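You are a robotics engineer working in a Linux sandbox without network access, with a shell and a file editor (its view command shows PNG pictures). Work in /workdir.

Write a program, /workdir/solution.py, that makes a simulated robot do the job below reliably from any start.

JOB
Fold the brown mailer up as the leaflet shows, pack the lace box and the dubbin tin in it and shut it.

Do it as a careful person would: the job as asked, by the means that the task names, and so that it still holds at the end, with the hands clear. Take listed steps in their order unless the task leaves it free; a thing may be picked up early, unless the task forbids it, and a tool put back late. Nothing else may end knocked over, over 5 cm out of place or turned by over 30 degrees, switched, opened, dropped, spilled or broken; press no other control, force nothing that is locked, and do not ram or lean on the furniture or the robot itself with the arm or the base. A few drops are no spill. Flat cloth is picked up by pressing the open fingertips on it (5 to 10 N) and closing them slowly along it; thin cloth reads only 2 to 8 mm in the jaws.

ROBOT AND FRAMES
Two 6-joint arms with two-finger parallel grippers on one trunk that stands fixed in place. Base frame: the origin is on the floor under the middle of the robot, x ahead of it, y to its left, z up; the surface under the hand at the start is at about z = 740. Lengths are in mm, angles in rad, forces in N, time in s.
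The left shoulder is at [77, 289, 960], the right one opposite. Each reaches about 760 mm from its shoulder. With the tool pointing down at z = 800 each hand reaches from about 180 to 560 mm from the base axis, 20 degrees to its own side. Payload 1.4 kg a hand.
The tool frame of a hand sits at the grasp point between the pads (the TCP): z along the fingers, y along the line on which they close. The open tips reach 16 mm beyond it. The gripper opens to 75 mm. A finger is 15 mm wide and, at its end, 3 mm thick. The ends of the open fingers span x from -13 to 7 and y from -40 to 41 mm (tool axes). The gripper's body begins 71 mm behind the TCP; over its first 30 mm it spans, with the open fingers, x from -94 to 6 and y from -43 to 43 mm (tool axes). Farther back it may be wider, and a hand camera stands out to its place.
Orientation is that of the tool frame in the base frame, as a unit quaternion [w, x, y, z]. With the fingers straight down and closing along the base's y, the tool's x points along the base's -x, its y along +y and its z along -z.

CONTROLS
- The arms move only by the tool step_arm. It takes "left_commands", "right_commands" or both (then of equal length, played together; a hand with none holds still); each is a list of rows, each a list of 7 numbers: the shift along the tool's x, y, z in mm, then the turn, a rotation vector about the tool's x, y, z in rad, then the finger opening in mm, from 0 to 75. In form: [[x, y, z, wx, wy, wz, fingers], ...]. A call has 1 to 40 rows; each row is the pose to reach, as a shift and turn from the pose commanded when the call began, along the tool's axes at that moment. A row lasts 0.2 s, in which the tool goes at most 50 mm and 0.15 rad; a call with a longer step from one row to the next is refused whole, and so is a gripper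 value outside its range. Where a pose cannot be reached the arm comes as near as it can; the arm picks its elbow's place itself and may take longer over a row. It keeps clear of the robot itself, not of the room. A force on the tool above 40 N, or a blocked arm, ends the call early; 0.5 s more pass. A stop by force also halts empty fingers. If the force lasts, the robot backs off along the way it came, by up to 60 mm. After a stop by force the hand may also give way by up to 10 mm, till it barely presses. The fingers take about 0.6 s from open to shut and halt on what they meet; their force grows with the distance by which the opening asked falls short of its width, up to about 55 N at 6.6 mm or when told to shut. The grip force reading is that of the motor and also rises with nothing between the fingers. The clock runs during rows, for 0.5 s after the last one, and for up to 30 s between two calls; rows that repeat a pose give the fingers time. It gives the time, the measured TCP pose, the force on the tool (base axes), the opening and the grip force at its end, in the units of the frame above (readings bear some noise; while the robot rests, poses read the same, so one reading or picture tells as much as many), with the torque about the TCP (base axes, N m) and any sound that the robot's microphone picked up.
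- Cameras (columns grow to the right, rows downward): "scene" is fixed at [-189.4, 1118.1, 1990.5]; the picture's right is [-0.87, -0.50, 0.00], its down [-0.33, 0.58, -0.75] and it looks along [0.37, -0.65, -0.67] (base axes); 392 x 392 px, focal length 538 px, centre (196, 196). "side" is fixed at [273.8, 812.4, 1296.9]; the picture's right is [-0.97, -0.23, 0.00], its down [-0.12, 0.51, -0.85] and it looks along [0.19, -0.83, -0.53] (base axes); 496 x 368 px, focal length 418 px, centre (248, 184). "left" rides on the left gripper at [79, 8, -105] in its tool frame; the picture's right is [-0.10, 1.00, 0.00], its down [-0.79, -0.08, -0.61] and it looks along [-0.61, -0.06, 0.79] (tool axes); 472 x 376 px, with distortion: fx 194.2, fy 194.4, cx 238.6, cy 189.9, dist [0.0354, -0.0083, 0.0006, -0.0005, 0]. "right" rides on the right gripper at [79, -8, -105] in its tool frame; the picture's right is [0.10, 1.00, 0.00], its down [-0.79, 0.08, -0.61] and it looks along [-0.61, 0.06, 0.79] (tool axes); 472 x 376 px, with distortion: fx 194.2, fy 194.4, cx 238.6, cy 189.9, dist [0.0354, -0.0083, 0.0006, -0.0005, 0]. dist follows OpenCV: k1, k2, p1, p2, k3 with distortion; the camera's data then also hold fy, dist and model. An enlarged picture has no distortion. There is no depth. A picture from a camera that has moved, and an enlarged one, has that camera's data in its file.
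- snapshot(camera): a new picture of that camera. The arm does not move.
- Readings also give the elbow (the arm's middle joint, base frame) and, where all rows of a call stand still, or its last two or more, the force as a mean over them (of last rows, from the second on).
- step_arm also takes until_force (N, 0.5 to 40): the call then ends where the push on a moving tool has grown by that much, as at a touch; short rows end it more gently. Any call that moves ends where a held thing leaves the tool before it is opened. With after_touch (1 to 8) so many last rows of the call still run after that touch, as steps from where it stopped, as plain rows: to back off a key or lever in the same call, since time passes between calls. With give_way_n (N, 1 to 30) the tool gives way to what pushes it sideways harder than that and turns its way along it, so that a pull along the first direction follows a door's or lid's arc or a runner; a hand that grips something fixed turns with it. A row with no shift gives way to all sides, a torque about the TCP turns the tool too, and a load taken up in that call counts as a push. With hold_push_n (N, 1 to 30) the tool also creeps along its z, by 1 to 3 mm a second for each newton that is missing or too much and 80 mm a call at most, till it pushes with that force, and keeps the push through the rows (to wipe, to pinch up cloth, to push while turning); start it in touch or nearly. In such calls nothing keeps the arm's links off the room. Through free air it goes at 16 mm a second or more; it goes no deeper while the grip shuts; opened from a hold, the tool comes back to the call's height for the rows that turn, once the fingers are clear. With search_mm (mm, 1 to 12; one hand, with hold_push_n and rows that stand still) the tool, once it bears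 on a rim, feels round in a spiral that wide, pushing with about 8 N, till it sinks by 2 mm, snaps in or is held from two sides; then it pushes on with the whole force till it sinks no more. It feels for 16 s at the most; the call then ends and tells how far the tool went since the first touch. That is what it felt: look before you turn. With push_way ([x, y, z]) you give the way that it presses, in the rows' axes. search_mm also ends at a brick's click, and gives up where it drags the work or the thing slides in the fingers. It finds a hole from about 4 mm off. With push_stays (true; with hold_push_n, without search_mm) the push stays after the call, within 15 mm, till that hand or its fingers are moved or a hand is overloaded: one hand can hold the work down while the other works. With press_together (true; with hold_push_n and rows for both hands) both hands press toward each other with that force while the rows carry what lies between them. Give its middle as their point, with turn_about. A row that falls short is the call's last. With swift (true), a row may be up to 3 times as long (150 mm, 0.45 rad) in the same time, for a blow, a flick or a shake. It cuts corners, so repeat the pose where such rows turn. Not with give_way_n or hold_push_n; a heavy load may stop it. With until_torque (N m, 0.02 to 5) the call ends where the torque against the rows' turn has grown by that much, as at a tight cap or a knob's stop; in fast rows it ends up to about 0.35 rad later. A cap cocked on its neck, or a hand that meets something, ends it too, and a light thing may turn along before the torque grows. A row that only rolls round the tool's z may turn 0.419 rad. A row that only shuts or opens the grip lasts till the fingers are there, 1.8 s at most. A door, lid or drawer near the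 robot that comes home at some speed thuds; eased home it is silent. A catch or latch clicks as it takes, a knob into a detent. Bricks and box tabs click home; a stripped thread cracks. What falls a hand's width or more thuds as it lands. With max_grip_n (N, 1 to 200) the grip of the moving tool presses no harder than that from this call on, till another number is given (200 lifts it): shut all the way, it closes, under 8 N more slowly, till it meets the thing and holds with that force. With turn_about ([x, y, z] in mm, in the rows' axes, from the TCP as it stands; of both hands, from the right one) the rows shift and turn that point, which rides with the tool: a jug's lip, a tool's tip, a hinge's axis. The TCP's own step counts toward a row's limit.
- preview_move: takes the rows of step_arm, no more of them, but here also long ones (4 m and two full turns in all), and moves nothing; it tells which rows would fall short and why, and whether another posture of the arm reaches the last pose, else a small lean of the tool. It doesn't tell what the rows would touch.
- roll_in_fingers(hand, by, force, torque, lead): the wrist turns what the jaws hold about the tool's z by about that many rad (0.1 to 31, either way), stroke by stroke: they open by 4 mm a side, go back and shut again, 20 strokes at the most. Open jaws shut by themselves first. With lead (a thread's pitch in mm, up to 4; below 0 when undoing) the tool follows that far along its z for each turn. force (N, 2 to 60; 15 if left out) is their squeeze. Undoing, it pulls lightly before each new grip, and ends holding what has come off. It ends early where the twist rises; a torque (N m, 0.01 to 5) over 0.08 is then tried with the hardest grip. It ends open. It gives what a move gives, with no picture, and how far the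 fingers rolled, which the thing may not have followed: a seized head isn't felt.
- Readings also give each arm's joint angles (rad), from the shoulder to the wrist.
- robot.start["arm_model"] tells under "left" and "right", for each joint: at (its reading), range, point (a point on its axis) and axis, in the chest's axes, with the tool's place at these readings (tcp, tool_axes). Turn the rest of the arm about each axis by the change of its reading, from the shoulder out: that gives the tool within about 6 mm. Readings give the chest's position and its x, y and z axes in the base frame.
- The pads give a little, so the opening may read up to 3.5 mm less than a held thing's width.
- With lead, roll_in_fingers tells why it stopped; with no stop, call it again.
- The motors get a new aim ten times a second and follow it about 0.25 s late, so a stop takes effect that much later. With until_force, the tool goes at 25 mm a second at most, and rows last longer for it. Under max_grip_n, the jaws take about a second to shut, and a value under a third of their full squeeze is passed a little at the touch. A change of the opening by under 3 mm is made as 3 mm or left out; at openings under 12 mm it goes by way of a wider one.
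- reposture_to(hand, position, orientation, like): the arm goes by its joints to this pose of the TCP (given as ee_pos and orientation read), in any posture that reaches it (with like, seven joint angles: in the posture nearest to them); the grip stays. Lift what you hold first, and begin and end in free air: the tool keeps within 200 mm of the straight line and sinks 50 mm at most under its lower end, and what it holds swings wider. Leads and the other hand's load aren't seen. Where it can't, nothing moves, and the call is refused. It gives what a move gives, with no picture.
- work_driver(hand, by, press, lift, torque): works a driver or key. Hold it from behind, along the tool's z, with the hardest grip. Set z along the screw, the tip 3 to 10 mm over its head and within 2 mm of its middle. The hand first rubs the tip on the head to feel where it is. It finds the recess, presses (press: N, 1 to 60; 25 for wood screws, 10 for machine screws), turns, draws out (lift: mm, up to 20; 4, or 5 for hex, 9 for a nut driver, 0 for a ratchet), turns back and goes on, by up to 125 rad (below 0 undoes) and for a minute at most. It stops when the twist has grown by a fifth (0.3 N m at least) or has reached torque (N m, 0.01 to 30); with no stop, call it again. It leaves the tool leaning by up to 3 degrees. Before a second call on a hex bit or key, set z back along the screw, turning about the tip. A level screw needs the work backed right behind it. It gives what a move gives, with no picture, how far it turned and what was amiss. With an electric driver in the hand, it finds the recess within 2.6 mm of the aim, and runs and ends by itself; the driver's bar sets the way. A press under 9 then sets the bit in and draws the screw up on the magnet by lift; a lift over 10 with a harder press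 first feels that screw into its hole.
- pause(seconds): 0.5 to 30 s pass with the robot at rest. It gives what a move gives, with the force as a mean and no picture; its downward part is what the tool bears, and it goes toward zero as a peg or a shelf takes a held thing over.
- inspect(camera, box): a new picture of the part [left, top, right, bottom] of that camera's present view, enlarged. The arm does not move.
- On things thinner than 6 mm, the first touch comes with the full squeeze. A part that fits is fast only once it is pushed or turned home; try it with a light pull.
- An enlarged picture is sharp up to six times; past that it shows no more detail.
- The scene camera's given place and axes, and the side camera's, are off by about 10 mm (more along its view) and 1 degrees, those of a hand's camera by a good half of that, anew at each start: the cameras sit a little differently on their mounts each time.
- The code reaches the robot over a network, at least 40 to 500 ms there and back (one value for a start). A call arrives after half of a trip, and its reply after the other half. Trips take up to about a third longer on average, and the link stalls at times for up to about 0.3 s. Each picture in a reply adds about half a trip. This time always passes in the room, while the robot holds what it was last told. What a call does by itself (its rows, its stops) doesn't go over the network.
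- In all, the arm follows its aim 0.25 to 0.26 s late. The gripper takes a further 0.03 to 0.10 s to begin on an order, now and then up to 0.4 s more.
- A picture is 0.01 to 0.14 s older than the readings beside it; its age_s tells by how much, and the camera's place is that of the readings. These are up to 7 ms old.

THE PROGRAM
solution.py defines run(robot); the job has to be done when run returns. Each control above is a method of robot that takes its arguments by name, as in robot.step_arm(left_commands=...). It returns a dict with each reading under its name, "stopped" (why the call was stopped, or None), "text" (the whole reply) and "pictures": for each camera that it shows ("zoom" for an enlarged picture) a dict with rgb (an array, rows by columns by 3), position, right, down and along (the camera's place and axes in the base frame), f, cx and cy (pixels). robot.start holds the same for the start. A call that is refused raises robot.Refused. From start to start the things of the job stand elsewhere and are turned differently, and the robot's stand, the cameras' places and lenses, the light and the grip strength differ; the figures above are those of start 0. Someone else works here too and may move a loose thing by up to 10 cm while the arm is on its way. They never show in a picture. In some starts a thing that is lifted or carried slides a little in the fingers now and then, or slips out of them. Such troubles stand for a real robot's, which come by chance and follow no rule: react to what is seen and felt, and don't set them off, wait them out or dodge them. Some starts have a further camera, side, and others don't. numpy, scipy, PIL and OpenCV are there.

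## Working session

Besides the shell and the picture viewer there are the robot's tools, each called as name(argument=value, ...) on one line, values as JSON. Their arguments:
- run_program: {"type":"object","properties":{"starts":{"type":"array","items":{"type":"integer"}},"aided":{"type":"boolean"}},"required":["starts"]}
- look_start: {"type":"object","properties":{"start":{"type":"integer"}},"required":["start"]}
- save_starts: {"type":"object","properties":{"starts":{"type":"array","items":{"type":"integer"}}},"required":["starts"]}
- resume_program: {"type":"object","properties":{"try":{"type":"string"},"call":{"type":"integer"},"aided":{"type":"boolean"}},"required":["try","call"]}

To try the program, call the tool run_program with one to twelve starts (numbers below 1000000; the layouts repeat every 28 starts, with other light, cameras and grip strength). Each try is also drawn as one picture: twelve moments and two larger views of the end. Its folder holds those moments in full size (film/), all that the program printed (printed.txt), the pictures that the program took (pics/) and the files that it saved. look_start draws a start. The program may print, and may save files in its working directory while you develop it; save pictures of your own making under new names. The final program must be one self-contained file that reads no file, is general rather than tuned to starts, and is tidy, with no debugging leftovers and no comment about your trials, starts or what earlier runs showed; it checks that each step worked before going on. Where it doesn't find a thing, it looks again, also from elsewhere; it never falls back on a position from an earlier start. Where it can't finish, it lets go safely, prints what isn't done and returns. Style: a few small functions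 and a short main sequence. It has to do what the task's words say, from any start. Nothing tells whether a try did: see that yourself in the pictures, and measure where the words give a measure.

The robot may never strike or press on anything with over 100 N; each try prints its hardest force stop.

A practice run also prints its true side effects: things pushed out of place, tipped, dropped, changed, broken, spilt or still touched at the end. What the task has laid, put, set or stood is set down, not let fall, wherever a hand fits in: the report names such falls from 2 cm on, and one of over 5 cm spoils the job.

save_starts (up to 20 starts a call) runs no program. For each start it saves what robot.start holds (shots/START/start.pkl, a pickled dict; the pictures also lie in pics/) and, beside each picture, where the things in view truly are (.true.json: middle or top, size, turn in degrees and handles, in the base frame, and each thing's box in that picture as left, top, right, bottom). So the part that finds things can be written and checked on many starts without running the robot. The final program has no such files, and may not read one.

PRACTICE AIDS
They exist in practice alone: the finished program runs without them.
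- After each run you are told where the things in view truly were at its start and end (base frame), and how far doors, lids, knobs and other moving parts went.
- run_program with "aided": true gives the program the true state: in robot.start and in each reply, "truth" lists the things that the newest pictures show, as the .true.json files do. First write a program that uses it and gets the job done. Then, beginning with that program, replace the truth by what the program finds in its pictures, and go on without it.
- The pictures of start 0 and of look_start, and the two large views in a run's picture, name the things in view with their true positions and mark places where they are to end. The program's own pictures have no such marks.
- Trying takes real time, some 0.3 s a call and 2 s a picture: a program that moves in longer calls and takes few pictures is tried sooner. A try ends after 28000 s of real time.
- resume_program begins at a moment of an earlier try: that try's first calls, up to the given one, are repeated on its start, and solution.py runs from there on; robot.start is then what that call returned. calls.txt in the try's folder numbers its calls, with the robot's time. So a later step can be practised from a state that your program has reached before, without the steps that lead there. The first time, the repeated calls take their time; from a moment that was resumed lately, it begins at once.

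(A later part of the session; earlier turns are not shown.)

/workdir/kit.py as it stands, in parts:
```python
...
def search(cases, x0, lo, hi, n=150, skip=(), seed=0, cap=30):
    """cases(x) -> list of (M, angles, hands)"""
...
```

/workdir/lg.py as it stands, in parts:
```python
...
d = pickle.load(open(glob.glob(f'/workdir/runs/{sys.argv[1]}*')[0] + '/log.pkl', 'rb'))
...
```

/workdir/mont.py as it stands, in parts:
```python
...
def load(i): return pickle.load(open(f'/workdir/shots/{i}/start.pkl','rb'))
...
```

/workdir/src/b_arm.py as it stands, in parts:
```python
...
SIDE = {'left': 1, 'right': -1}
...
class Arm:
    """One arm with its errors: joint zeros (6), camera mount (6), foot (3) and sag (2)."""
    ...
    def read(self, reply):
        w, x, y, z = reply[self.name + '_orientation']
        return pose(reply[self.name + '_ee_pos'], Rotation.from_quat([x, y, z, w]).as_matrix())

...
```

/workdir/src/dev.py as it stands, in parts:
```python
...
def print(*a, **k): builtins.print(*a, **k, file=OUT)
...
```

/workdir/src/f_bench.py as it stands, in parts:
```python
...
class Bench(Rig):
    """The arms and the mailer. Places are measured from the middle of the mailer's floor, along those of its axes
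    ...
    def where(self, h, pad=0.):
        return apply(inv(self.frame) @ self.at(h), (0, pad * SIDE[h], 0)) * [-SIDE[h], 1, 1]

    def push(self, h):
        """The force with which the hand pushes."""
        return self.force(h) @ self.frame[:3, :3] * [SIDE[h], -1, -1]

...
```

```bash
cd /workdir; for s in 076_start29 076_start44; do grep -n -B14 -A16 'STOP.*row 3 (right' runs/$s/out.txt | sed -E 's/ [lr][bf]e=(89|90|9[0-9]|8[0-9])//g' | cut -c1-220 | head -80; echo; done; head -c 1500 runs/081_start108/calls.txt; ls runs/081_start108
```

```text
60-  survey [376.5  -2. ] -88.9 [('front', 82), ('back', 79), ('lid', -37)] 0.02 #290 M[369.0, 2.0, 741.0],-88.0,t0
61-   shows right front ear [-3840  -128   -40]
62-   shows right back ear [-2461 -2210 -1280]
63-== lock_sides 290 548 cpu 23
64-  seen #302 [377.2  -4.7] -88.7 {} | true M[369.0, 2.0, 741.0],-88.0,t0 bw=79 fw=85 l=-34
65-  low -6 -3.1 #306 [228.4 -18.8  -3.1] F [-15.1   0.7  -0.7] g75 M[369.0, 2.0, 741.0],-88.0,t0 bw=79 fw=85 l=-34 row=1
66-   arc 18 [226.8 -18.2  14. ] [-12.8   0.5  -1.1]
67-   arc 36 [219.5 -17.8  32. ] [-12.    0.3  -3.9]
68-   arc 54 [183.3 -11.9  41.7] [-1.4  0.9  0.6]
69-  seen #312 [377.2  -4.8] -89.0 {'ri': 18} | true M[369.0, 2.0, 741.0],-88.0,t0 bw=79 fw=85 l=-34 riw=17 rwt=2
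70-nudge #314 [ 71.8 -60.   45. ] F [ 0.2  1.5 -1.2] g0 M[369.0, 2.0, 741.0],-88.0,t0 bw=79 fw=91 l=-34 riw=17 rwt=2
71-nudged #315 [172.1 -91.2 108.1] F [-0.1  0.9  1.3] g0 M[369.0, 2.0, 741.0],-88.0,t0 bw=79 fw=91 l=-34 riw=17 rwt=2
72-nudge #317 [122.9 102.9 119.9] F [-1.8 -3.2  0.2] g0 M[369.0, 1.0, 741.0],-88.0,t0 bw=92 fw=91 l=-28 rlw=9 tf=10
73-nudged #318 [188.4 135.9 134.3] F [-0.4 -0.2 -0. ] g0 M[369.0, 1.0, 741.0],-88.0,t0 bw=91 fw=91 l=-28 rlw=1
74:STOP 321 stopped in row 3 (right hand): the force on the tool passed its limit at 40 N (the readings are from after the stop); the commanded pose is now the measured one
75-side up #323 [132.4  -8.3  67.8] F [-1.5  0.1 -0.4] g40 M[369.0, 1.0, 741.0],-88.0,t0 bw=88 fw=91 riw=21 rlw=1 row=62 rwt=6
76-jaw 112 77 lag[-3.4 -0.9  7.3] #326 [110.6 -10.5  76.9] F [-0.2 -0.4  0.6] g40 M[369.0, 1.0, 741.0],-88.0,t0 bw=88 fw=91 riw=19 rlw=1 row=80 rwt=5
77-jaw 98 77 lag[-3.4 -0.9  7.3] #327 [ 97.3 -12.1  77.7] F [-1.  -0.6  0.3] g40 M[369.0, 1.0, 741.0],-88.0,t0 bw=88 fw=91 riw=19 rlw=1 row=89 rwt=5
78-jaw 89 76 lag[-5.   0.7  7.8] #329 [ 89.7 -12.8  74.9] F [-4.9  2.4 -4.3] g40 M[369.0, 1.0, 741.0],-88.0,t0 bw=88 fw=91 riw=32 rlw=1 row=90 rwt=16
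79-jaw 82 72 lag[-2.3  2.9  8.4] #332 [ 83.3 -11.   68.4] F [-3.5  1.3 -2.9] g40 M[369.0, 1.0, 741.0],-88.0,t0 bw=88 fw=91 riw=29 rlw=1 row=90 rwt=54
80-jaw 77 65 lag[-2.3  2.9  8.4] #333 [ 78.2 -10.1  65.5] F [-2.  1. -4.] g40 M[369.0, 1.0, 741.0],-88.0,t0 bw=88 fw=91 riw=30 rlw=1 row=90 rwt=64
81-jaw 73 58 lag[-0.5  1.7  5.1] #336 [72.4 -7.7 59.7] F [-0.9  0.5 -4.8] g40 M[369.0, 1.0, 741.0],-88.0,t0 bw=88 fw=91 riw=38 rlw=1 row=90 rwt=71
82-jaw 71 51 lag[-0.5  1.7  5.1] #337 [70.1 -8.2 52.2] F [-0.1 -0.1 -3.5] g37 M[369.0, 1.0, 741.0],-88.0,t0 bw=88 fw=91 riw=35 rlw=1 row=90 rwt=86
83-jaw 71 43 lag[-0.5  1.7  5.1] #338 [70.1 -8.5 43.1] F [ 0.4  0.3 -2.4] g32 M[369.0, 1.0, 741.0],-88.0,t0 bw=88 fw=91 riw=38 rlw=1 row=90 rwt=99
84-jaw 73 34 lag[-0.5  1.7  5.1] #339 [71.8 -8.5 34.5] F [ 0.6  0.9 -2.8] g31 M[369.0, 1.0, 741.0],-88.0,t0 bw=88 fw=91 riw=46 rlw=1 row=90 rwt=99
85-jaw 72 26 lag[ 5.1 -5.2  2.6] #342 [68.7 -6.9 26.4] F [ 1.8 -1.2 -0.8] g31 M[369.0, 1.0, 741.0],-88.0,t0 bw=88 fw=91 riw=52 rlw=1 row=90 rwt=99
86-jaw 70 19 lag[ 5.1 -5.2  2.6] #343 [69.1 -9.5 19.6] F [ 0.1 -0.4 -1.8] g36 M[369.0, 1.0, 741.0],-88.0,t0 bw=88 fw=91 riw=56 rlw=1 row=90 rwt=99
87-pinched #344 [ 95.  -10.7  19.5] F [-2.4  2.5 -6.9] g8 M[369.0, 0.0, 741.0],-88.0,t0 bw=87 fw=91 riw=111 rlw=1 row=90 rwt=69
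88-grip 200 22 #345 [ 96.5 -11.   16.7] F [ -0.8   2.7 -30.1] g8 M[369.0, 0.0, 741.0],-88.0,t0 bw=87 fw=91 riw=110 rlw=1 row=90 rwt=70
89-grip 26 22 #346 [ 97.3 -11.7  15.6] F [ -0.1   2.1 -26.6] g9 M[369.0, 0.0, 741.0],-88.0,t0 bw=87 fw=91 riw=107 rlw=1 row=90 rwt=73
90-  # 347 heard: click, click

57-  survey [373.4  -3.9] -89.3 [('front', 81), ('back', 76), ('lid', -37)] 0.01 #286 M[367.0, -21.0, 741.0],-91.0,t0
58-   shows right front ear [-3674  -130   -60]
59-   shows right back ear [-2392 -2069 -1263]
60-== lock_sides 286 554 cpu 23
61-  seen #298 [373.4  -5.9] -89.0 {} | true M[367.0, -21.0, 741.0],-91.0,t0 bw=76 fw=85 l=-35
62-  low -6 -3.5 #302 [230.5 -16.7  -3.6] F [-17.3   0.7  -5.5] g75 M[367.0, -21.0, 741.0],-91.0,t0 bw=76 fw=85 l=-35
63-   arc 18 [227.5 -17.6  12.9] [-13.2   1.8  -1.5]
64-   arc 36 [221.4 -17.1  30. ] [-11.7   1.2  -3.3]
65-   arc 54 [182.6 -12.2  41.8] [-3.3  1.6 -1.1]
66-  seen #308 [374.1  -5.3] -89.0 {'ri': 17} | true M[367.0, -21.0, 741.0],-91.0,t0 bw=76 fw=85 l=-35 riw=12 rwt=5
67-nudge #310 [ 72.2 -61.1  44.9] F [ 0.1  1.1 -0.6] g0 M[367.0, -21.0, 741.0],-91.0,t0 bw=76 fw=91 l=-35 riw=12 rwt=5
68-nudged #311 [170.4 -92.3 109.4] F [0.8 0.1 0.5] g0 M[367.0, -21.0, 741.0],-91.0,t0 bw=76 fw=91 l=-35 riw=12 rwt=5
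69-nudge #313 [125.2 103.5 118.9] F [-2.1 -2.5  1.1] g0 M[367.0, -21.0, 741.0],-91.0,t0 bw=92 fw=91 l=-26 rlw=5 tf=8
70-nudged #314 [189.  133.6 134.5] F [0.6 2.1 0.2] g0 M[367.0, -21.0, 741.0],-91.0,t0 bw=92 fw=91 l=-29 rlw=1
71:STOP 317 stopped in row 3 (right hand): the force on the tool passed its limit at 40 N (the readings are from after the stop); the commanded pose is now the measured one
72-side up #319 [132.8  -8.   68. ] F [-0.9 -0.2  0.9] g40 M[367.0, -22.0, 741.0],-91.0,t0 bw=88 fw=91 riw=16 rlw=1 row=64 rwt=9
73-jaw 112 77 lag[-1.3 -0.   6.8] #321 [111.3 -10.7  75.9] F [-0.8  0.7  0.6] g40 M[367.0, -22.0, 741.0],-91.0,t0 bw=88 fw=91 riw=14 rlw=1 row=80 rwt=8
74-jaw 98 77 lag[-1.3 -0.   6.8] #322 [ 98.5 -11.5  75.7] F [-1.2  1.8 -0.8] g40 M[367.0, -22.0, 741.0],-91.0,t0 bw=88 fw=91 riw=14 rlw=1 row=90 rwt=8
75-jaw 89 76 lag[-9.4  1.3 12. ] #325 [ 92.  -10.6  72.6] F [-7.   1.8 -2.2] g40 M[367.0, -22.0, 741.0],-91.0,t0 bw=88 fw=91 riw=24 rlw=1 row=90 rwt=26
76-jaw 82 72 lag[-3.  -0.2  9.8] #328 [82.6 -9.8 69.1] F [-0.9 -0.6 -1.6] g40 M[367.0, -22.0, 741.0],-91.0,t0 bw=88 fw=91 riw=20 rlw=1 row=90 rwt=58
77-jaw 77 65 lag[-3.  -0.2  9.8] #329 [ 77.9 -10.2  64.5] F [-1.4 -0.1 -1.3] g40 M[367.0, -22.0, 741.0],-91.0,t0 bw=88 fw=91 riw=22 rlw=1 row=90 rwt=71
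78-jaw 73 58 lag[-1.9  0.1  7.9] #331 [72.9 -9.7 58.8] F [-0.9  0.3 -3.4] g40 M[367.0, -22.0, 741.0],-91.0,t0 bw=88 fw=91 riw=24 rlw=1 row=90 rwt=81
79-jaw 71 51 lag[-1.9  0.1  7.9] #332 [ 70.  -10.3  52.4] F [-1.   0.1 -3.6] g37 M[367.0, -22.0, 741.0],-91.0,t0 bw=88 fw=91 riw=24 rlw=1 row=90 rwt=91
80-jaw 71 43 lag[-1.9  0.1  7.9] #333 [ 71.2 -10.6  43.3] F [-0.4  1.  -2.6] g33 M[367.0, -22.0, 741.0],-91.0,t0 bw=88 fw=91 riw=33 rlw=1 row=90 rwt=99
81-jaw 73 34 lag[1.2 0.9 5.5] #336 [71.5 -9.  34.6] F [-0.4  0.7 -3.9] g30 M[367.0, -22.0, 741.0],-91.0,t0 bw=88 fw=91 riw=45 rlw=1 row=90 rwt=99
82-jaw 72 26 lag[ 9.1 -4.7  4.1] #339 [68.9 -6.5 26.3] F [ 3.6 -1.5  0.2] g33 M[367.0, -22.0, 741.0],-91.0,t0 bw=88 fw=91 riw=50 rlw=1 row=90 rwt=99
83-jaw 70 19 lag[ 9.1 -4.7  4.1] #340 [70.6 -8.4 20.6] F [ 1.1  0.1 -2.1] g36 M[367.0, -22.0, 741.0],-91.0,t0 bw=88 fw=91 riw=55 rlw=1 row=90 rwt=99
84-pinched #341 [ 97.7 -10.5  18.8] F [-3.1  5.2 -8.2] g8 M[367.0, -22.0, 741.0],-91.0,t0 bw=86 fw=91 riw=111 rlw=1 row=90 rwt=69
85-grip 200 22 #342 [ 97.1 -11.4  16.4] F [ -2.9   4.  -30.3] g8 M[367.0, -22.0, 741.0],-91.0,t0 bw=86 fw=91 riw=111 rlw=1 row=90 rwt=69
86-  # 343 heard: click, click
87-grip 26 22 #343 [ 97.3 -10.5  15.4] F [ -2.2   2.5 -27.5] g9 M[367.0, -22.0, 741.0],-91.0,t0 bw=86 fw=91 riw=100 rlw=1 row=90 rwt=80

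1 2.4 s step_arm
2 2.5 s snapshot
3 2.6 s snapshot
4 4.9 s step_arm
5 7.1 s step_arm
6 7.2 s snapshot
7 9.7 s step_arm
8 9.8 s snapshot
9 13.1 s step_arm
10 13.2 s snapshot
11 16.2 s step_arm
12 16.3 s snapshot
13 19.6 s step_arm
14 19.7 s snapshot
15 23.2 s step_arm
16 23.3 s snapshot
17 26.8 s step_arm
18 26.9 s snapshot
19 33.2 s step_arm
20 33.3 s snapshot
21 36.6 s step_arm
22 40.6 s step_arm
23 40.7 s snapshot
24 43.0 s step_arm
25 43.1 s snapshot
26 48.2 s step_arm
27 48.3 s snapshot
28 51.2 s step_arm
29 51.3 s snapshot
30 54.6 s step_arm
31 54.7 s snapshot
32 60.3 s step_arm
33 60.3 s snapshot
34 64.3 s step_arm
35 64.4 s snapshot
36 68.9 s step_arm
37 72.9 s step_arm
38 73.0 s snapshot
39 75.6 s step_arm
40 81.2 s step_arm
41 83.6 s step_arm
42 83.7 s snapshot
43 88.4 s step_arm
44 88.4 s snapshot
45 90.3 s step_arm
46 91.2 s step_arm
47 92.6 s step_arm
48 97.1 s step_arm
49 98.1 s step_arm
50 101.9 s step_arm
51 103.3 s step_arm
52 104.9 s step_arm
53 106.3 s step_arm
54 108.1 s step_arm
55 108.2 s snapshot
56 109.6 s step_arm
57 109.7 s snapshot
58 111.8 s step_arm
59 111.8 s snapshot
60 113.7 s step_arm
61 115.1 s step_arm
62 115.9 s step_arm
63 116.7 s step_arm
64 120.6 s step_arm
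65 121.6 s step_arm
66 123.3 s step_arm
67 124.7 s step_arm
68 126.7 s step_arm
69 128.1 s step_arm
70 130.1 s step_arm
71 130.2 s snapshot
72 132.8 s step_arm
73 132.9 s snapshot
74 133.0 s snapshot
75 136.7 s step_arm
76 137.8 s step_arm
77 144.3 s step_arm
78 146.3 s step_arm
79 146calls.txt
film
film.png
pics
printed.txt
solution.py
```

```bash
cd /workdir; cat lg.py; python3 lg.py 076_start29 317 324 2>&1 | cut -c1-250; python3 lg.py 076_start44 313 320 | cut -c1-250
```

```text
"""python3 lg.py run n0 n1 hand pad : fingertip place/force per call"""
exec(open('/workdir/kit.py').read())
import sys
d = pickle.load(open(glob.glob(f'/workdir/runs/{sys.argv[1]}*')[0] + '/log.pkl', 'rb'))
b = Bench.__new__(Bench); b.arms = {}
for h in SIDE: a = b.arms[h] = Arm.__new__(Arm); vars(a).update(d['arms'][h])
h = {'l': 'left', 'r': 'right'}[sys.argv[4]]; pad = float(sys.argv[5])
for e in d['log']:
    if int(sys.argv[2]) <= e['n'] <= int(sys.argv[3]) and 'cmd' in e:
        b.reply, b.M = e['r'], e['M']; print(e['n'], b.where(h, pad), b.push(h), e['gap'][h], '| other', b.where(OTHER[h]), b.push(OTHER[h]))
Traceback (most recent call last):
  File "/workdir/lg.py", line 7, in <module>
    h = {'l': 'left', 'r': 'right'}[sys.argv[4]]; pad = float(sys.argv[5])
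                                    ~~~~~~~~^^^
IndexError: list index out of rangeTraceback (most recent call last):
  File "/workdir/lg.py", line 7, in <module>
    h = {'l': 'left', 'r': 'right'}[sys.argv[4]]; pad = float(sys.argv[5])
                                    ~~~~~~~~^^^
IndexError: list index out of range
```

```bash
cd /workdir; python3 lg.py 076_start29 317 324 r 0 2>&1 | cut -c1-250; python3 lg.py 076_start44 313 320 r 0 | cut -c1-250; cat > entry.py <<'E'
"""entry force and place before each side sweep"""
exec(open('/workdir/kit.py').read())
import sys, re
for run in sorted(sum([glob.glob(f'/workdir/runs/{a}*') for a in sys.argv[1:]], [])):
    try: d = pickle.load(open(run + '/log.pkl', 'rb')); L = open(run + '/out.txt').read().split('\n')
    except: continue
    b = Bench.__new__(Bench); b.arms = {}
    for h in SIDE: a = b.arms[h] = Arm.__new__(Arm); vars(a).update(d['arms'][h])
    lows = [re.search(r'low (\S+) (\S+) #(\d+)', l) for l in L if l.strip().startswith('low ')]
    E = {e['n']: e for e in d['log'] if 'cmd' in e}
    for l in L:
        if l.startswith('side up'):
            n = int(re.search(r'#(\d+)', l)[1])
            for k in range(n - 1, n - 6, -1):
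                e = E.get(k)
                if e is None: continue
                b.reply, b.M = e['r'], e['M']
                hh = [h for h in SIDE if b.where(h)[0] > 225 and b.where(h)[2] < 15]
                if hh:
                    h = hh[0]; low = [m for m in lows if int(m[3]) < n][-1]
                    nxt = E[k + 1]
                    print(run[-12:], h[0], 'low', low[1], low[2], 'entry', b.where(h), b.push(h), 'STOP' if nxt['r']['stopped'] else '', round(nxt['r']['time'] - e['r']['time'], 1)); break
E
python3 entry.py 076 071
```

```text
317 [122.9 102.9 119.9] [-1.8 -3.2  0.2] 0 | other [22.4 -9.4  2.3] [ -6.4   2.8 -23.8]
318 [188.4 135.9 134.3] [-0.4 -0.2 -0. ] 0 | other [22.6 -8.5  2.2] [ -7.1   1.2 -21.7]
319 [250.2 -10.5  42. ] [-0.7 -0.6  0.1] 0 | other [22.5 -8.4  2.4] [ -7.5   1.3 -23.1]
320 [244.7 -10.9  -0.9] [-1.3  1.2 -3.5] 0 | other [22.  -8.4  2.5] [ -6.1   1.5 -22.7]
321 [236.4  -9.4   2. ] [-0.1  0.5 -0.6] 0 | other [ 23.3 -10.    1.3] [-4.1  1.  -7.4]
322 [237.4  -9.4   0.8] [-0.6  0.6 -0.1] 0 | other [22.1 -7.6  2.9] [ -8.1   0.7 -26.9]
323 [147.1  -8.3  54.3] [-1.5  0.1 -0.4] 40 | other [21.8 -8.9  2.6] [ -7.9   1.2 -26.5]
324 [131.3  -8.9  57. ] [-1.  -0.6  1. ] 40 | other [22.  -9.4  2.4] [ -8.    2.  -26.3]
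313 [125.2 103.5 118.9] [-2.1 -2.5  1.1] 0 | other [18.8 -6.7  3.1] [ -5.   -1.  -23.1]
314 [189.  133.6 134.5] [0.6 2.1 0.2] 0 | other [19.4 -8.   2.4] [ -5.1   0.1 -23. ]
315 [251.6  -9.3  45.6] [-0.8 -1.3  0.9] 0 | other [19.5 -8.3  2.3] [ -5.    0.5 -22.5]
316 [243.6  -8.7  -1.3] [-2.7  1.6 -4.3] 0 | other [19.8 -8.   2.2] [ -5.6  -0.2 -22.2]
317 [234.9  -8.9   1.1] [ 0.6 -0.  -1. ] 0 | other [19.8 -9.5  1.6] [-2.   0.9 -4.3]
318 [236.1  -8.2   0.1] [ 0.3  0.1 -0.1] 0 | other [18.5 -7.4  2.8] [ -5.8   0.4 -23.7]
319 [147.7  -7.8  54.6] [-0.9 -0.2  0.9] 40 | other [18.6 -7.   2.9] [ -5.5   0.5 -24.3]
320 [129.6  -9.8  55. ] [-1.5  0.2  1.7] 40 | other [18.7 -7.   2.2] [ -4.9  -0.3 -23.3]
/071_start10 r low -6 -4.3 entry [242.2  -9.9  -2.6] [-1.   1.1 -1.6]  4.4
/071_start10 l low -8 -3.9 entry [241.4 -11.8  -1.6] [-0.3  1.5 -0.3]  4.2
/071_start11 r low -6 -3.8 entry [243.5 -12.   -2.3] [-0.6 -0.3 -1.6]  4.1
/071_start11 l low -6 -3.3 entry [241.6 -11.   -0.5] [-2.   0.7 -2.9]  4.0
/071_start12 r low -6 -4.0 entry [242.5  -8.5  -2.3] [-0.4 -0.1 -0.5]  4.0
/071_start12 l low -6 -3.4 entry [241.  -12.3  -0.1] [ 0.4  0.9 -1.1]  4.1
/071_start13 r low -6 -4.1 entry [242.4 -10.7  -0.9] [-1.2  0.7 -1. ]  4.5
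/071_start13 l low -6 -3.0 entry [243.  -11.6  -1.1] [ 0.2 -0.  -0.7]  4.4
/071_start14 r low -6 -4.5 entry [243.1 -11.5  -2.2] [ 0.4  0.3 -0.4]  4.1
/071_start18 r low -6 -4.4 entry [242.4  -9.2  -2.2] [-0.3  0.3 -0.9]  4.0
/071_start18 l low -8 -3.0 entry [242.2  -9.8  -1.3] [-0.4  0.6 -0.5]  4.0
/071_start19 r low -8 -3.6 entry [243.   -9.3  -2.3] [-0.2 -0.6 -1.7]  4.2
/071_start19 l low -8 -2.1 entry [246.9 -12.8  -0.2] [ 0.4 -0.3 -0.2]  4.2
/071_start20 r low -6 -4.7 entry [242.6 -10.2  -2.4] [ 0.3 -0.   0.1]  4.0
/071_start20 l low -6 -2.1 entry [242.1 -10.3  -0.3] [-0.5  0.2 -1.3]  4.1
/071_start23 r low -6 -2.4 entry [240.9 -10.8  -0.6] [-0.8  1.5 -2.7]  4.2
/071_start23 l low -6 -3.5 entry [242.  -12.1  -2. ] [-1.2  0.6 -2.3]  4.3
s/071_start4 r low -6 -3.4 entry [242.5 -10.3  -1. ] [-0.3  0.1 -1.7]  4.1
s/071_start4 l low -6 -3.6 entry [243.3 -10.4  -3.2] [-0.5  0.5 -0.7]  4.0
s/071_start6 r low -6 -3.6 entry [243.4 -10.   -2.6] [-0.2  0.2 -0.2]  4.0
s/071_start6 l low -6 -3.3 entry [242.3  -9.   -1.6] [-0.8 -0.5 -1.3]  4.0
s/071_start7 r low -6 -2.9 entry [244.3 -10.8  -1.6] [ 0.4  0.8 -1.5]  4.0
s/071_start7 l low -6 -4.1 entry [242.7  -9.8  -2.5] [-1.8  1.6 -3.7]  4.2
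/076_start25 r low -6 -4.0 entry [241.1 -10.1  -1.9] [-0.2 -0.2 -0.9]  4.0
/076_start25 l low -6 -3.0 entry [243.6  -8.6  -0.5] [-0.1  0.  -0.6]  4.0
/076_start28 r low -6 -3.9 entry [243.5  -9.7  -2. ] [-0.7 -0.1 -2.7]  4.0
/076_start28 l low -6 -3.6 entry [241.3 -10.4  -2.2] [ 0.1  0.4 -1.2]  4.0
/076_start29 r low -6 -3.1 entry [237.4  -9.4   0.8] [-0.6  0.6 -0.1]  2.6
/076_start29 l low -6 -3.0 entry [243.4 -11.5  -0.9] [-1.3  2.4 -4.6]  3.9
/076_start30 r low -6 -4.2 entry [242.4 -11.4  -2.2] [ 0.5  0.2 -1.5]  3.8
/076_start30 l low -6 -3.2 entry [242.9 -12.1  -1. ] [-2.1  0.9 -4.1]  3.9
/076_start31 r low -6 -4.4 entry [242.5 -11.6  -1.7] [-0.2  0.4 -1. ]  4.0
/076_start31 l low -6 -3.0 entry [242.   -9.6  -0.3] [-2.1  1.6 -4.9]  3.9
/076_start33 r low -6 -3.7 entry [242.3  -9.7  -0.9] [-3.4  1.5 -4.9]  3.8
/076_start33 l low -8 -4.8 entry [246.1 -11.8  -0.9] [ 0.3  0.7 -0.5]  3.8
/076_start38 r low -6 -4.3 entry [243.3  -9.2  -1.6] [ 0.   0.4 -1.2]  4.3
/076_start38 l low -8 -3.8 entry [242.1 -10.4  -0.4] [-0.4  0.6 -1. ]  4.2
/076_start42 r low -8 -4.5 entry [242.4  -9.1  -1.9] [ 0.2  0.6 -1. ]  3.8
/076_start42 l low -6 -3.0 entry [242.  -10.9  -1. ] [-3.   2.  -3.3]  3.9
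/076_start43 r low -6 -4.2 entry [243.1 -10.   -2.1] [-0.1  0.5 -1.9]  3.9
/076_start43 l low -6 -3.9 entry [241.9  -9.4  -1.6] [-0.6 -1.1 -1.5]  4.0
/076_start44 r low -6 -3.5 entry [236.1  -8.2   0.1] [ 0.3  0.1 -0.1]  2.6
/076_start44 l low -6 -2.6 entry [243.8 -11.3   0.1] [-1.8  2.5 -3.9]  3.8
/076_start45 r low -6 -2.8 entry [232.4   2.   -1.4] [-6.5  3.2 -9.1]  3.9
/076_start45 l low -8 -4.0 entry [243.4 -12.7  -2.1] [-0.5  0.7 -0.5]  3.9
/076_start50 r low -8 -5.1 entry [243.1 -12.2  -1.9] [-0.1  0.4 -0.1]  3.8
/076_start50 l low -8 -3.3 entry [242.  -10.8  -0.4] [ 0.2  0.1 -0.8]  3.9
```

```bash
cd /workdir; cat > ends.py <<'E'
import re,sys,glob,math
for d in sorted(x for a in sys.argv[1:] for x in glob.glob('runs/'+a+'_*')):
    try: L=open(d+'/out.txt').read().split('\n')
    except: continue
    on=False; cur=''
    for l in L:
        if l.startswith('== '): on='raise_front' in l
        if not on: continue
        s=l.strip()
        g=lambda k:(re.search(r'\b'+k+r'=(-?\d+)',l) or [0,'.'])[1]
        if s.startswith('arc'):
            v=[float(x) for x in re.findall(r'-?\d+\.?\d*',s)]
            H=59 if v[1]<150 else 236.4
            cur+=f' a{v[0]:.0f}:{math.degrees(math.atan2(v[3]+4,v[1]-H)):.0f}/{math.hypot(v[3]+4,v[1]-H):.0f}'
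        elif s.startswith('seen') and '{}' not in s and re.search(r"\{'(f|t)': (-?\d+)\}",s):
            m=re.search(r"\{'(f|t)': (-?\d+)\}",s)
            cur+=f" {m[1]}{m[2]}(t{g('fw' if m[1]=='f' else 'tf')})"
        elif s.startswith('pass 1'): print(d[5:].replace('start',''),cur); break
E
python3 ends.py 076 071 065; grep -h -A1 'STOP.*force on' runs/076_*/out.txt runs/071_*/out.txt runs/065_*/out.txt | cut -c1-60
```

```text
065_0  a18:16/62 a36:33/62 a54:82/47 f11(t10) a18:16/55 a36:32/55 a54:79/41 t10(t11)
065_15  a18:16/62 a36:75/37 f3(t6) a18:20/57 a36:40/56 a54:55/57 f23(t25) a18:16/55 a36:32/55 a54:81/40 t7(t10) a18:26/45 t10(t13)
065_16  a18:16/63 a36:31/64 a54:47/64 f17(t20) a18:17/55 a36:66/34 t9(t8)
065_17  a18:14/62 a36:29/63 a54:44/63 f17(t16) a18:70/22 t2(t.) a18:40/42 t2(t.) a18:48/23 t3(t.) a18:42/41 t2(t.) a18:17/54 a36:68/33 t7(t5) a18:20/53 a36:39/53 a54:54/54 t23(t24)
065_21  a18:16/62 a36:32/63 a54:84/47 f8(t9) a18:15/55 a36:31/55 a54:81/41 t6(t9) a18:24/44 t10(t12)
065_22  a18:18/62 a36:34/62 a54:50/63 f17(t20) a18:54/21 t-3(t.) a18:41/39 t-3(t1) a18:16/55 a36:33/55 a54:49/56 t18(t21)
065_24  a18:16/63 a36:31/63 a54:84/46 f6(t9) a18:26/52 a36:44/56 a54:57/60 f24(t26) a18:16/54 a36:33/55 a54:78/41 t11(t9)
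065_26  a18:18/62 a36:35/63 a54:49/64 f18(t19) a18:15/54 a36:33/55 a54:47/56 t17(t18)
065_27  a18:17/63 a36:33/64 a54:82/49 f10(t11) a18:18/55 a36:35/55 a54:79/42 t11(t10)
065_3  a18:16/63 a36:34/63 a54:84/49 f8(t10) a18:28/52 a36:42/57 a54:55/59 f24(t25) a18:15/54 a36:32/55 a54:80/42 t7(t11) a18:26/44 t12(t13)
065_8  a18:16/63 a36:62/39 f6(t8) a18:25/51 a36:42/55 a54:55/58 f24(t24) a18:15/54 a36:31/55 a54:78/41 t9(t10)
065_9  a18:18/62 a36:32/63 a54:48/64 f18(t19) a18:15/55 a36:32/55 a54:47/56 t16(t18)
071_10  a18:17/61 a36:71/37 f6(t7) a18:23/54 a36:42/55 a54:56/58 f24(t26) a18:16/55 a36:32/55 a54:80/40 t10(t12) a18:27/43 t13(t14)
071_11  a18:17/64 a36:32/64 a54:79/47 f8(t11) a18:28/50 f14(t14) a18:15/54 a36:32/55 a54:80/41 t6(t11) a18:26/42 t9(t14)
071_12  a18:17/63 a36:32/64 a54:48/64 f19(t19) a18:16/55 a36:31/55 a54:48/56 t17(t18)
071_13  a18:17/63 a36:33/63 a54:79/48 f10(t12) a18:29/50 f14(t14) a18:15/55 a36:30/56 a54:47/56 t17(t18)
071_14  a18:16/61 a36:32/62 a54:48/63 f17(t19) a18:16/55 a36:32/55 a54:48/56 t18(t18)
071_18  a18:17/63 a36:33/63 a54:83/48 f10(t11) a18:29/49 f12(t14) a18:14/54 a36:31/54 a54:80/41 t4(t10) a18:24/43 t12(t13)
071_19  a18:17/63 a36:33/62 a54:79/48 f8(t11) a18:27/50 f12(t14) a18:15/55 a36:32/56 a54:76/41 t11(t11)
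071_20  a18:16/61 a36:32/62 a54:81/48 f10(t11) a18:27/49 f11(t13) a18:15/55 a36:33/56 a54:78/42 t9(t10) a18:25/44 t11(t13)
071_23  a18:17/62 a36:32/63 a54:81/48 f8(t10) a18:28/50 f10(t13) a18:15/55 a36:32/56 a54:78/41 t8(t10) a18:30/42 t13(t14)
071_4  a18:16/63 a36:33/63 a54:47/64 f20(t19) a18:14/54 a36:32/55 a54:48/55 t18(t19)
071_6  a18:16/61 a36:74/37 f8(t5) a18:24/52 a36:44/56 a54:56/59 f26(t24) a18:16/55 a36:32/55 a54:82/41 t8(t10) a18:27/44 t11(t14)
071_7  a18:16/62 a36:32/63 a54:47/63 f17(t18) a18:14/55 a36:32/55 a54:76/41 t10(t11) a18:27/44 t11(t13)
076_25  a18:18/63 a36:34/64 a54:48/64 f16(t19) a18:13/54 a36:31/54 a54:76/39 t11(t12)
076_28  a18:16/63 a36:32/63 a54:79/48 f8(t11) a18:27/50 f12(t14) a18:15/53 a36:33/55 a54:78/42 t8(t11) a18:26/44 t10(t14)
076_29  a18:16/62 a36:32/63 a54:78/46 f15(t12) a18:15/55 a36:33/56 a54:80/41 t9(t11) a18:27/43 t11(t14)
076_30  a18:16/63 a36:33/63 a54:83/48 f6(t9) a18:26/52 a36:42/56 a54:55/59 f24(t24) a18:14/54 a36:32/55 a54:77/41 t7(t10) a18:25/42 t9(t13)
076_31  a18:18/64 a36:33/64 a54:48/64 f19(t19) a18:15/55 a36:32/55 a54:48/56 t19(t19)
076_33  a18:16/63 a36:32/64 a54:80/47 f10(t12) a18:29/49 f12(t14) a18:16/54 a36:31/54 a54:77/42 t8(t11) a18:25/42 t13(t13)
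076_38  a18:16/62 a36:32/62 a54:83/47 f10(t12) a18:29/49 f10(t15) a18:15/56 a36:31/56 a54:46/57 t16(t19)
076_42  a18:16/62 a36:31/63 a54:50/63 f19(t20) a18:17/55 a36:33/56 a54:50/56 t18(t20)
076_43  a18:17/62 a36:31/62 a54:83/46 f8(t10) a18:26/50 f12(t13) a18:14/55 a36:32/55 a54:84/38 t7(t9) a18:22/45 a36:43/46 a54:56/49 t23(t26)
076_44  a18:16/63 a36:33/64 a54:85/46 f8(t10) a18:27/50 f10(t13) a18:16/56 a36:34/57 a54:78/44 t11(t10)
076_45  a18:14/62 a36:32/62 a54:44/64 f17(t17) a18:15/53 a36:32/55 a54:77/41 t10(t12) a18:26/44 t12(t14)
076_50  a18:16/62 a36:32/62 a54:76/46 f10(t12) a18:27/49 f12(t14) a18:16/56 a36:32/56 a54:49/57 t20(t19)
STOP 510 stopped in row 2 (right hand): the force on the too
pinched #512 [ 93.2 -10.2  18.3] F [ 1.7 -0.9  7.8] g8 M[374
--
STOP 321 stopped in row 3 (right hand): the force on the too
side up #323 [132.4  -8.3  67.8] F [-1.5  0.1 -0.4] g40 M[36
--
STOP 611 stopped in row 4 (left hand): the force on the tool
pinched #613 [94.6 -9.6 20.8] F [ 0.9 -1.1 -0.7] g8 M[391.0,
--
STOP 317 stopped in row 3 (right hand): the force on the too
side up #319 [132.8  -8.   68. ] F [-0.9 -0.2  0.9] g40 M[36
--
STOP 78 stopped in row 19 (right hand): the force on the too
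   blank 0.84 [380. -36.] -48.00000000000001
--
STOP 468 stopped in row 6 (left hand): the force on the tool
overfold 6 #478 [ 12.6 -28.   18.7] F [ -7.6  -0.7 -10.3] g0
--
STOP 328 stopped in row 3 (left hand): the force on the tool
pinched #330 [ 94.6 -11.6  20. ] F [-1.   2.   3.5] g8 M[379
--
STOP 404 stopped in row 3 (right hand): the force on the too
pinched #406 [94.4 -8.9 19.9] F [ 1.8 -1.   4. ] g8 M[379.0,
--
STOP 396 stopped in row 3 (right hand): the force on the too
pinched #398 [92.2 -8.7 18.8] F [ 1.  -1.6  4.5] g8 M[368.0,
--
STOP 330 stopped in row 4 (left hand): the force on the tool
pinched #332 [ 94.9 -10.8  18.7] F [ 0.3 -0.4  5.1] g8 M[367
--
STOP 89 stopped in row 18 (right hand): the force on the too
   blank 0.87 [384. -32.] -48.00000000000001
--
STOP 94 stopped in row 24 (right hand): the force on the too
   blank 0.86 [392. -32.] -36.0
--
STOP 106 stopped in row 4 (left hand): the force on the tool
   blank 0.84 [352. -16.] 8.0
```

```bash
cd /workdir; cat > press.py <<'E'
import re,sys,glob
for d in sorted(x for a in sys.argv[1:] for x in glob.glob('runs/'+a+'_*')):
    try: L=open(d+'/out.txt').read().split('\n')
    except: continue
    cur=''; k='r'
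    for l in L:
        s=l.strip()
        g=lambda k:(re.search(r'\b'+k+r'=(-?\d+)',l) or [0,'.'])[1]
        if s.startswith('press '):
            v=[float(x) for x in re.findall(r'-?\d+\.?\d*',s.split(' g')[0])]
            cur+=f' n{v[0]:.0f}:x{v[2]:.0f}z{v[4]:.1f}F{-v[7]:.0f}'
        elif s.startswith('side ') and 'clicks' in s:
            last=cur; cur=''; wait=True
        elif s.startswith('survey') and 'last' in dir() and last:
            print(d[5:].replace('start',''),last,'->',g('rwt'),g('lwt')); last=''
E
python3 press.py 076 071; cat runs/081_start101/printed.txt | head -60
```

```text
071_10  n0:x76z60.8F0 n10:x78z55.6F7 n20:x77z54.4F13 n25:x78z54.8F17 -> 94 .
071_10  n0:x76z60.5F0 n10:x78z56.1F7 n20:x77z55.4F13 n25:x78z55.0F17 -> 94 93
071_11  n0:x77z59.6F1 n10:x79z56.2F7 n20:x78z56.2F14 n25:x78z54.6F17 -> 95 .
071_11  n0:x76z59.9F1 n10:x78z57.6F7 n20:x77z57.6F14 n25:x78z55.2F15 -> 94 90
071_12  n0:x77z60.6F1 n10:x78z56.8F9 n20:x78z56.0F14 n25:x77z55.6F19 -> 94 .
071_12  n0:x76z62.2F1 n10:x78z56.9F7 n20:x78z57.5F15 n25:x78z55.5F15 n29:x78z56.0F22 -> 94 95
071_13  n0:x76z60.3F0 n10:x79z55.8F7 n20:x78z56.0F14 n25:x78z55.2F20 -> 95 .
071_13  n0:x77z60.6F0 n10:x78z57.3F6 n20:x79z56.2F14 n25:x79z55.4F15 -> 95 93
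071_14  n0:x75z62.9F3 n10:x75z62.7F9 n20:x74z63.3F18 n25:x74z62.5F22 n29:x74z61.6F23 n33:x74z61.1F25 n37:x74z58.9F26 -> 30 .
071_14  n0:x76z61.5F1 n10:x76z61.6F8 n20:x76z62.3F18 n25:x75z61.4F20 n29:x75z61.0F24 n33:x75z58.2F24 n37:x76z58.0F26 -> 30 .
071_14  n0:x76z63.1F3 n10:x75z62.7F9 n20:x75z63.5F18 n25:x76z61.9F20 n29:x76z61.4F24 n33:x75z61.9F25 n37:x76z58.6F26 -> 30 .
071_14  n0:x76z61.4F1 n10:x75z61.9F10 n20:x75z62.1F16 n25:x76z60.7F18 n29:x76z60.6F23 n33:x75z60.4F24 n37:x77z58.1F25 -> 30 .
071_14  n0:x77z61.7F2 n10:x77z61.8F8 n20:x76z61.2F16 n25:x76z61.5F22 n29:x76z60.6F24 n33:x76z59.0F25 n37:x76z57.9F26 -> 30 .
071_18  n0:x76z60.5F2 n10:x78z55.2F6 n20:x79z55.3F13 n25:x79z54.4F17 -> 95 .
071_18  n0:x77z62.0F1 n10:x80z55.8F5 n20:x79z54.9F12 n25:x79z54.2F18 -> 95 95
071_19  n0:x75z61.3F0 n10:x77z56.1F6 n20:x77z55.8F14 n25:x76z54.9F18 -> 95 .
071_19  n0:x76z60.6F1 n10:x77z58.2F8 n20:x76z56.8F16 -> 94 92
071_20  n0:x76z60.7F0 n10:x79z56.5F7 n20:x79z55.7F13 n25:x78z54.9F16 -> 91 .
071_20  n0:x76z61.7F1 n10:x78z57.7F7 n20:x78z56.6F12 n25:x79z55.4F18 -> 91 95
071_23  n0:x76z59.2F-0 n10:x78z56.2F5 n20:x77z56.3F14 n25:x78z55.0F17 -> 95 .
071_23  n0:x76z60.5F0 n10:x78z57.1F8 n20:x77z56.6F13 n25:x78z55.6F20 -> 95 95
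071_4  n0:x77z59.4F0 n10:x79z55.9F6 n20:x78z56.6F14 n25:x78z55.7F16 -> 94 .
071_4  n0:x76z61.1F0 n10:x78z57.0F7 n20:x78z56.2F15 -> 94 92
071_6  n0:x76z60.0F1 n10:x79z56.4F7 n20:x78z55.3F15 -> 93 .
071_6  n0:x76z60.4F1 n10:x77z58.4F7 n20:x77z56.8F14 n25:x78z56.5F21 -> 93 94
071_7  n0:x76z59.8F1 n10:x77z56.3F8 n20:x78z55.4F14 n25:x78z53.8F17 -> 94 .
071_7  n0:x74z60.1F1 n10:x77z56.2F6 n20:x76z56.8F12 n25:x76z55.5F18 -> 94 95
076_25  n0:x77z60.1F0 n10:x79z55.4F7 n20:x78z54.8F14 n25:x78z54.4F16 -> 95 .
076_25  n0:x76z62.4F1 n10:x79z57.3F6 n20:x79z56.0F14 n25:x78z56.7F20 -> 95 95
076_28  n0:x76z61.5F2 n10:x78z57.0F7 n20:x78z56.2F15 n25:x79z55.8F19 -> 95 .
076_28  n0:x75z60.0F0 n10:x76z55.7F7 n20:x76z55.6F15 -> 94 89
076_29  n0:x77z56.6F1 n10:x75z56.7F11 n20:x76z54.9F14 n25:x77z54.1F17 -> 95 .
076_29  n0:x77z59.6F1 n10:x78z57.9F9 n20:x78z57.1F17 -> 94 94
076_30  n0:x76z60.6F1 n10:x79z55.6F6 n20:x78z56.2F14 n25:x78z54.8F17 -> 95 .
076_30  n0:x75z59.4F0 n10:x77z57.5F8 n20:x77z56.2F14 n25:x77z55.5F18 -> 94 95
076_31  n0:x76z61.0F1 n10:x78z56.7F5 n20:x79z55.9F14 n25:x79z54.2F17 -> 93 .
076_31  n0:x77z61.9F1 n10:x78z57.1F6 n20:x78z56.6F16 -> 93 94
076_33  n0:x74z60.0F-0 n10:x77z55.5F6 n20:x77z55.5F14 n25:x76z53.7F17 -> 93 .
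076_33  n0:x79z58.3F0 n10:x79z57.3F5 n20:x79z56.9F14 n25:x80z55.7F16 -> 93 91
076_38  n0:x76z62.5F1 n10:x79z55.8F7 n20:x79z54.7F12 n25:x79z54.8F16 -> 95 .
076_38  n0:x76z62.1F1 n10:x79z55.8F5 n20:x78z56.4F13 n25:x78z55.2F16 -> 94 94
076_42  n0:x76z61.4F1 n10:x80z55.4F7 n20:x78z55.0F14 n25:x79z54.7F19 -> 94 .
076_42  n0:x77z59.8F-0 n10:x78z57.7F8 n20:x78z57.0F16 -> 94 92
076_43  n0:x78z60.4F1 n10:x79z55.4F6 n20:x78z55.9F15 -> 94 .
076_43  n0:x77z59.9F1 n10:x78z56.7F6 n20:x78z56.6F14 n25:x78z54.8F18 -> 94 94
076_44  n0:x76z54.9F1 n10:x75z55.8F9 n20:x76z54.8F16 -> 91 .
076_44  n0:x77z58.5F1 n10:x79z56.3F6 n20:x78z55.7F14 n25:x78z55.2F18 -> 91 94
076_45  n0:x69z60.7F1 n10:x71z55.3F7 n20:x71z54.8F13 n25:x72z54.7F18 -> 95 .
076_45  n0:x77z59.1F1 n10:x78z55.7F7 n20:x79z54.9F13 n25:x79z53.7F18 -> 95 95
076_50  n0:x76z61.0F0 n10:x79z56.7F7 n20:x79z55.9F12 n25:x79z55.2F18 -> 95 .
076_50  n0:x76z62.4F0 n10:x78z57.8F7 n20:x78z56.7F14 n25:x77z56.0F18 -> 95 94
The mailer is folded, packed and shut.
```

```bash
cd /workdir; python3 - <<'E'
import re
def show(run):
    L=[l.split() for l in open(f'runs/{run}/calls.txt')]
    t=[(int(l[0]),float(l[1]),l[3]) for l in L]
    return t
t=show('081_start101')
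out=[]
for a,b in zip(t,t[1:]):
    if 270<b[0]<420: out.append(f"{b[0]}:{b[1]-a[1]:.1f}{'' if b[2]=='step_arm' else b[2][:2]}")
print(' '.join(out))
E
grep -n -A60 '== lock_sides' runs/076_start30/out.txt | cut -c1-60 | head -48; ls runs/081_start101/pics | sed -n '1,200p' | tr '\n' ' '
```

```text
271:8.6pa 272:2.2 273:2.4 274:2.2 275:1.4 276:0.1sn 277:0.2sn 278:2.8 279:3.6 280:1.0 281:0.8 282:1.2 283:1.0 284:1.0 285:1.0 286:1.8 287:1.8 288:4.0 289:1.3 290:1.0 291:0.9 292:1.0 293:1.0 294:8.6pa 295:2.2 296:2.5 297:1.8 298:0.1sn 299:0.1sn 300:2.1 301:1.8 302:3.6 303:5.0 304:1.4 305:1.4 306:4.3 307:0.2sn 308:0.1sn 309:2.6 310:1.8 311:1.2 312:0.8 313:0.8 314:1.0 315:0.8 316:0.8 317:0.8 318:0.8 319:0.8 320:4.0 321:4.0 322:6.6 323:3.4 324:2.4 325:4.0 326:7.2 327:3.4 328:4.0 329:3.2 330:0.1sn 331:0.1sn 332:2.7 333:1.8 334:1.2 335:1.0 336:1.0 337:1.0 338:1.0 339:1.0 340:0.9 341:4.2 342:4.0 343:6.6 344:3.6 345:2.7 346:4.0 347:7.2 348:3.4 349:3.8 350:3.2 351:0.1sn 352:0.1sn 353:2.8 354:1.8 355:1.1 356:1.0 357:1.0 358:1.0 359:1.0 360:1.0 361:1.0 362:2.2 363:0.1sn 364:1.9 365:1.6 366:1.2 367:3.5 368:2.2 369:1.8 370:1.6 371:2.2 372:1.8 373:0.1sn 374:2.0 375:1.7 376:1.2 377:2.4 378:2.0 379:2.4 380:2.0 381:0.0sn 382:3.9 383:2.4 384:1.5 385:3.0 386:3.6 387:3.0 388:2.4 389:2.4 390:1.4 391:3.8 392:1.3 393:1.1 394:0.9 395:1.0 396:0.9 397:0.8 398:0.8 399:1.0 400:0.8 401:0.8 402:1.1 403:0.8 404:0.7 405:0.8 406:1.4 407:0.8 408:0.8 409:1.7 410:0.8 411:1.2 412:1.2 413:0.8 414:0.8 415:0.9 416:2.4 417:3.2 418:1.8 419:1.4
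70:== lock_sides 307 576 cpu 23
71-  seen #318 [373.    3.9] -90.6 {} | true M[381.0, 2.0, 7
72-  low -6 -4.2 #322 [228.7 -19.   -3.9] F [-16.9   1.1  -1
73-   arc 18 [225.7 -17.1  14.5] [-12.2  -0.6  -1.7]
74-   arc 36 [218.8 -18.3  30.3] [-9.8  1.4 -4.1]
75-   arc 54 [207.4 -16.8  45.7] [-8.4 -1.4 -6.7]
76-  seen #328 [372.5   4.6] -90.4 {'ri': 11} | true M[381.0
77-nudge #330 [ 71.6 -59.7  44.8] F [ 0.6  0.2 -0.9] g0 M[38
78-nudged #331 [170.1 -88.8 108. ] F [ 0.8 -0.9  0.5] g0 M[3
79-nudge #333 [122.5 102.1 121.5] F [-1.6 -2.3 -0.3] g0 M[38
80-nudged #334 [190.4 135.  133.5] F [-0.2  1.2 -0.6] g0 M[3
81-side up #338 [130.4 -10.   74. ] F [-1.2 -1.8  1.1] g40 M
82-jaw 112 77 lag[-0.9  0.8  1.9] #340 [112.3  -9.5  76.5] F
83-jaw 98 77 lag[-0.9  0.8  1.9] #341 [ 97.9 -11.1  77. ] F 
84-jaw 89 76 lag[-5.4  2.2  6. ] #344 [90.5 -9.8 74.5] F [-5
85-jaw 82 72 lag[-4.6 -0.1  4.3] #347 [ 82.7 -10.3  69.6] F 
86-jaw 77 65 lag[-4.6 -0.1  4.3] #348 [ 75.6 -10.5  65.3] F 
87-jaw 73 58 lag[-2.2  0.3  2.6] #350 [71.8 -9.6 58.9] F [ 0
88-jaw 71 51 lag[-0.6  1.3  1.1] #352 [69.9 -9.3 51.4] F [-0
89-jaw 71 43 lag[-0.6  1.3  1.1] #353 [ 70.7 -10.9  43. ] F 
90-jaw 73 34 lag[ 2.9  1.3 -0.7] #356 [71.4 -9.5 33.7] F [ 2
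91-jaw 72 26 lag[ 8.7 -1.8 -2.6] #359 [72.  -7.5 25.1] F [ 2
92-jaw 70 19 lag[ 8.7 -1.8 -2.6] #360 [70.7 -9.  19.1] F [ 0
93-pinched #361 [ 94.6 -10.5  18.6] F [ 0.4 -1.   6.5] g8 M[
94-grip 200 22 #362 [94.9 -9.8 19.3] F [ -0.2   2.7 -24.7] g
95-grip 26 23 #363 [ 96.  -10.2  18.1] F [ -0.8   0.5 -22.4]
96-  # 364 heard: click, click
97-grip 19 23 #364 [94.9 -9.5 18. ] F [  0.7   0.5 -22.5] g9
98-press 0 #369 [76.  -0.3 60.6] F [ 0.1  0.  -1.2] g0 M[380
99-press 10 #370 [78.9 -2.1 55.6] F [ 1.8  0.2 -5.9] g0 M[38
100-press 20 #371 [78.1 -1.5 56.2] F [  1.9  -1.7 -13.6] g0 
101-press 25 #372 [78.5 -2.3 54.8] F [  3.5  -1.3 -17.4] g0 
102-side 2 clicks #374 [199.6  -9.9 129.4] F [ 0.1 -1.   0.3
103-  survey [374.3   3.9] -91.1 [('lid', -33)] 0.01 #378 M[
104-   shows right outer [-5333 -3495 -1519]
105-  seen #390 [372.6   5.6] -91.4 {} | true M[380.0, 0.0, 
106-  low -6 -3.2 #394 [228.5 -18.6  -2.5] F [-16.7  -0.3  -
107-   arc 18 [226.6 -19.6  14.5] [-14.3   1.9  -1.7]
108-   arc 36 [220.  -19.3  30.2] [-11.6   0.4  -3.2]
109-   arc 54 [208.7 -17.7  45. ] [-9.3 -1.1 -6.1]
110-  seen #400 [373.6   6.2] -91.1 {'li': 12} | true M[380.
111-side up #404 [130.9 -12.   73.5] F [-1.2  0.6  1.5] g40 
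112-jaw 112 77 lag[-1.3  0.8  1.5] #406 [112.5 -11.   75.4] 
113-jaw 98 77 lag[-1.3  0.8  1.5] #407 [ 97.9 -11.4  76.6] F
114-jaw 89 76 lag[-6.1  1.3  4.8] #410 [ 90.6 -10.3  74.1] F
115-jaw 82 72 lag[-4.9  0.8  5. ] #413 [ 83.2 -10.2  69.6] F
116-jaw 77 65 lag[-3.4  1.2  4.1] #415 [ 75.3 -10.5  65.6] F
117-jaw 73 58 lag[-0.8  1.4  0.9] #418 [72.2 -8.9 57.6] F [ 
000_left.json 000_left.png 000_right.json 000_right.png 000_scene.json 000_scene.png 000_side.json 000_side.png 002_left.json 002_left.png 003_right.json 003_right.png 007_left.json 007_left.png 009_left.json 009_left.png 012_left.json 012_left.png 014_left.json 014_left.png 017_left.json 017_left.png 019_left.json 019_left.png 022_left.json 022_left.png 024_left.json 024_left.png 028_right.json 028_right.png 031_right.json 031_right.png 033_right.json 033_right.png 036_right.json 036_right.png 038_right.json 038_right.png 041_right.json 041_right.png 043_right.json 043_right.png 046_right.json 046_right.png 050_right.json 050_right.png 052_right.json 052_right.png 067_right.json 067_right.png 069_left.json 069_left.png 072_left.json 072_left.png 084_left.json 084_left.png 087_left.json 087_left.png 088_right.json 088_right.png 094_left.json 094_left.png 095_right.json 095_right.png 100_left.json 100_left.png 101_right.json 101_right.png 106_left.json 106_left.png 107_right.json 107_right.png 113_left.json 113_left.png 114_right.json 114_right.png 119_left.json 119_left.png 120_right.json 120_right.png 126_left.json 126_left.png 127_right.json 127_right.png 130_left.json 130_left.png 132_left.json 132_left.png 135_left.json 135_left.png 137_left.json 137_left.png 139_left.json 139_left.png 141_left.json 141_left.png 144_left.json 144_left.png 146_left.json 146_left.png 150_right.json 150_right.png 152_right.json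 152_right.png 154_right.json 154_right.png 156_right.json 156_right.png 159_right.json 159_right.png 161_right.json 161_right.png 163_right.json 163_right.png 166_right.json 166_right.png 184_right.json 184_right.png 193_right.json 193_right.png 202_right.json 202_right.png 211_right.json 211_right.png 220_right.json 220_right.png 229_right.json 229_right.png 238_right.json 238_right.png 249_right.json 249_right.png 267_left.json 267_left.png 280_left.json 280_left.png 316_left.json 316_left.png 317_right.json 317_right.png 339_left.json 339_left.png 340_right.json 340_right.png 349_left.json 349_left.png 350_right.json 350_right.png 373_left.json 373_left.png 374_right.json 374_right.png 396_left.json 396_left.png 397_right.json 397_right.png 408_right.json 408_right.png 419_right.json 419_right.png 427_right.json 427_right.png 485_left.json 485_left.png 486_right.json 486_right.png 497_left.json 497_left.png 507_left.json 507_left.png 516_left.json 516_left.png 559_left.json 559_left.png 560_right.json 560_right.png 590_left.json 590_left.png 591_right.json 591_right.png 620_left.json 620_left.png 621_right.json 621_right.png 640_left.json 640_left.png 641_right.json 641_right.png 643_right.json 643_right.png 645_right.json 645_right.png 652_right.json 652_right.png 654_right.json 654_right.png 662_right.json 662_right.png 665_left.json 665_left.png 
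```

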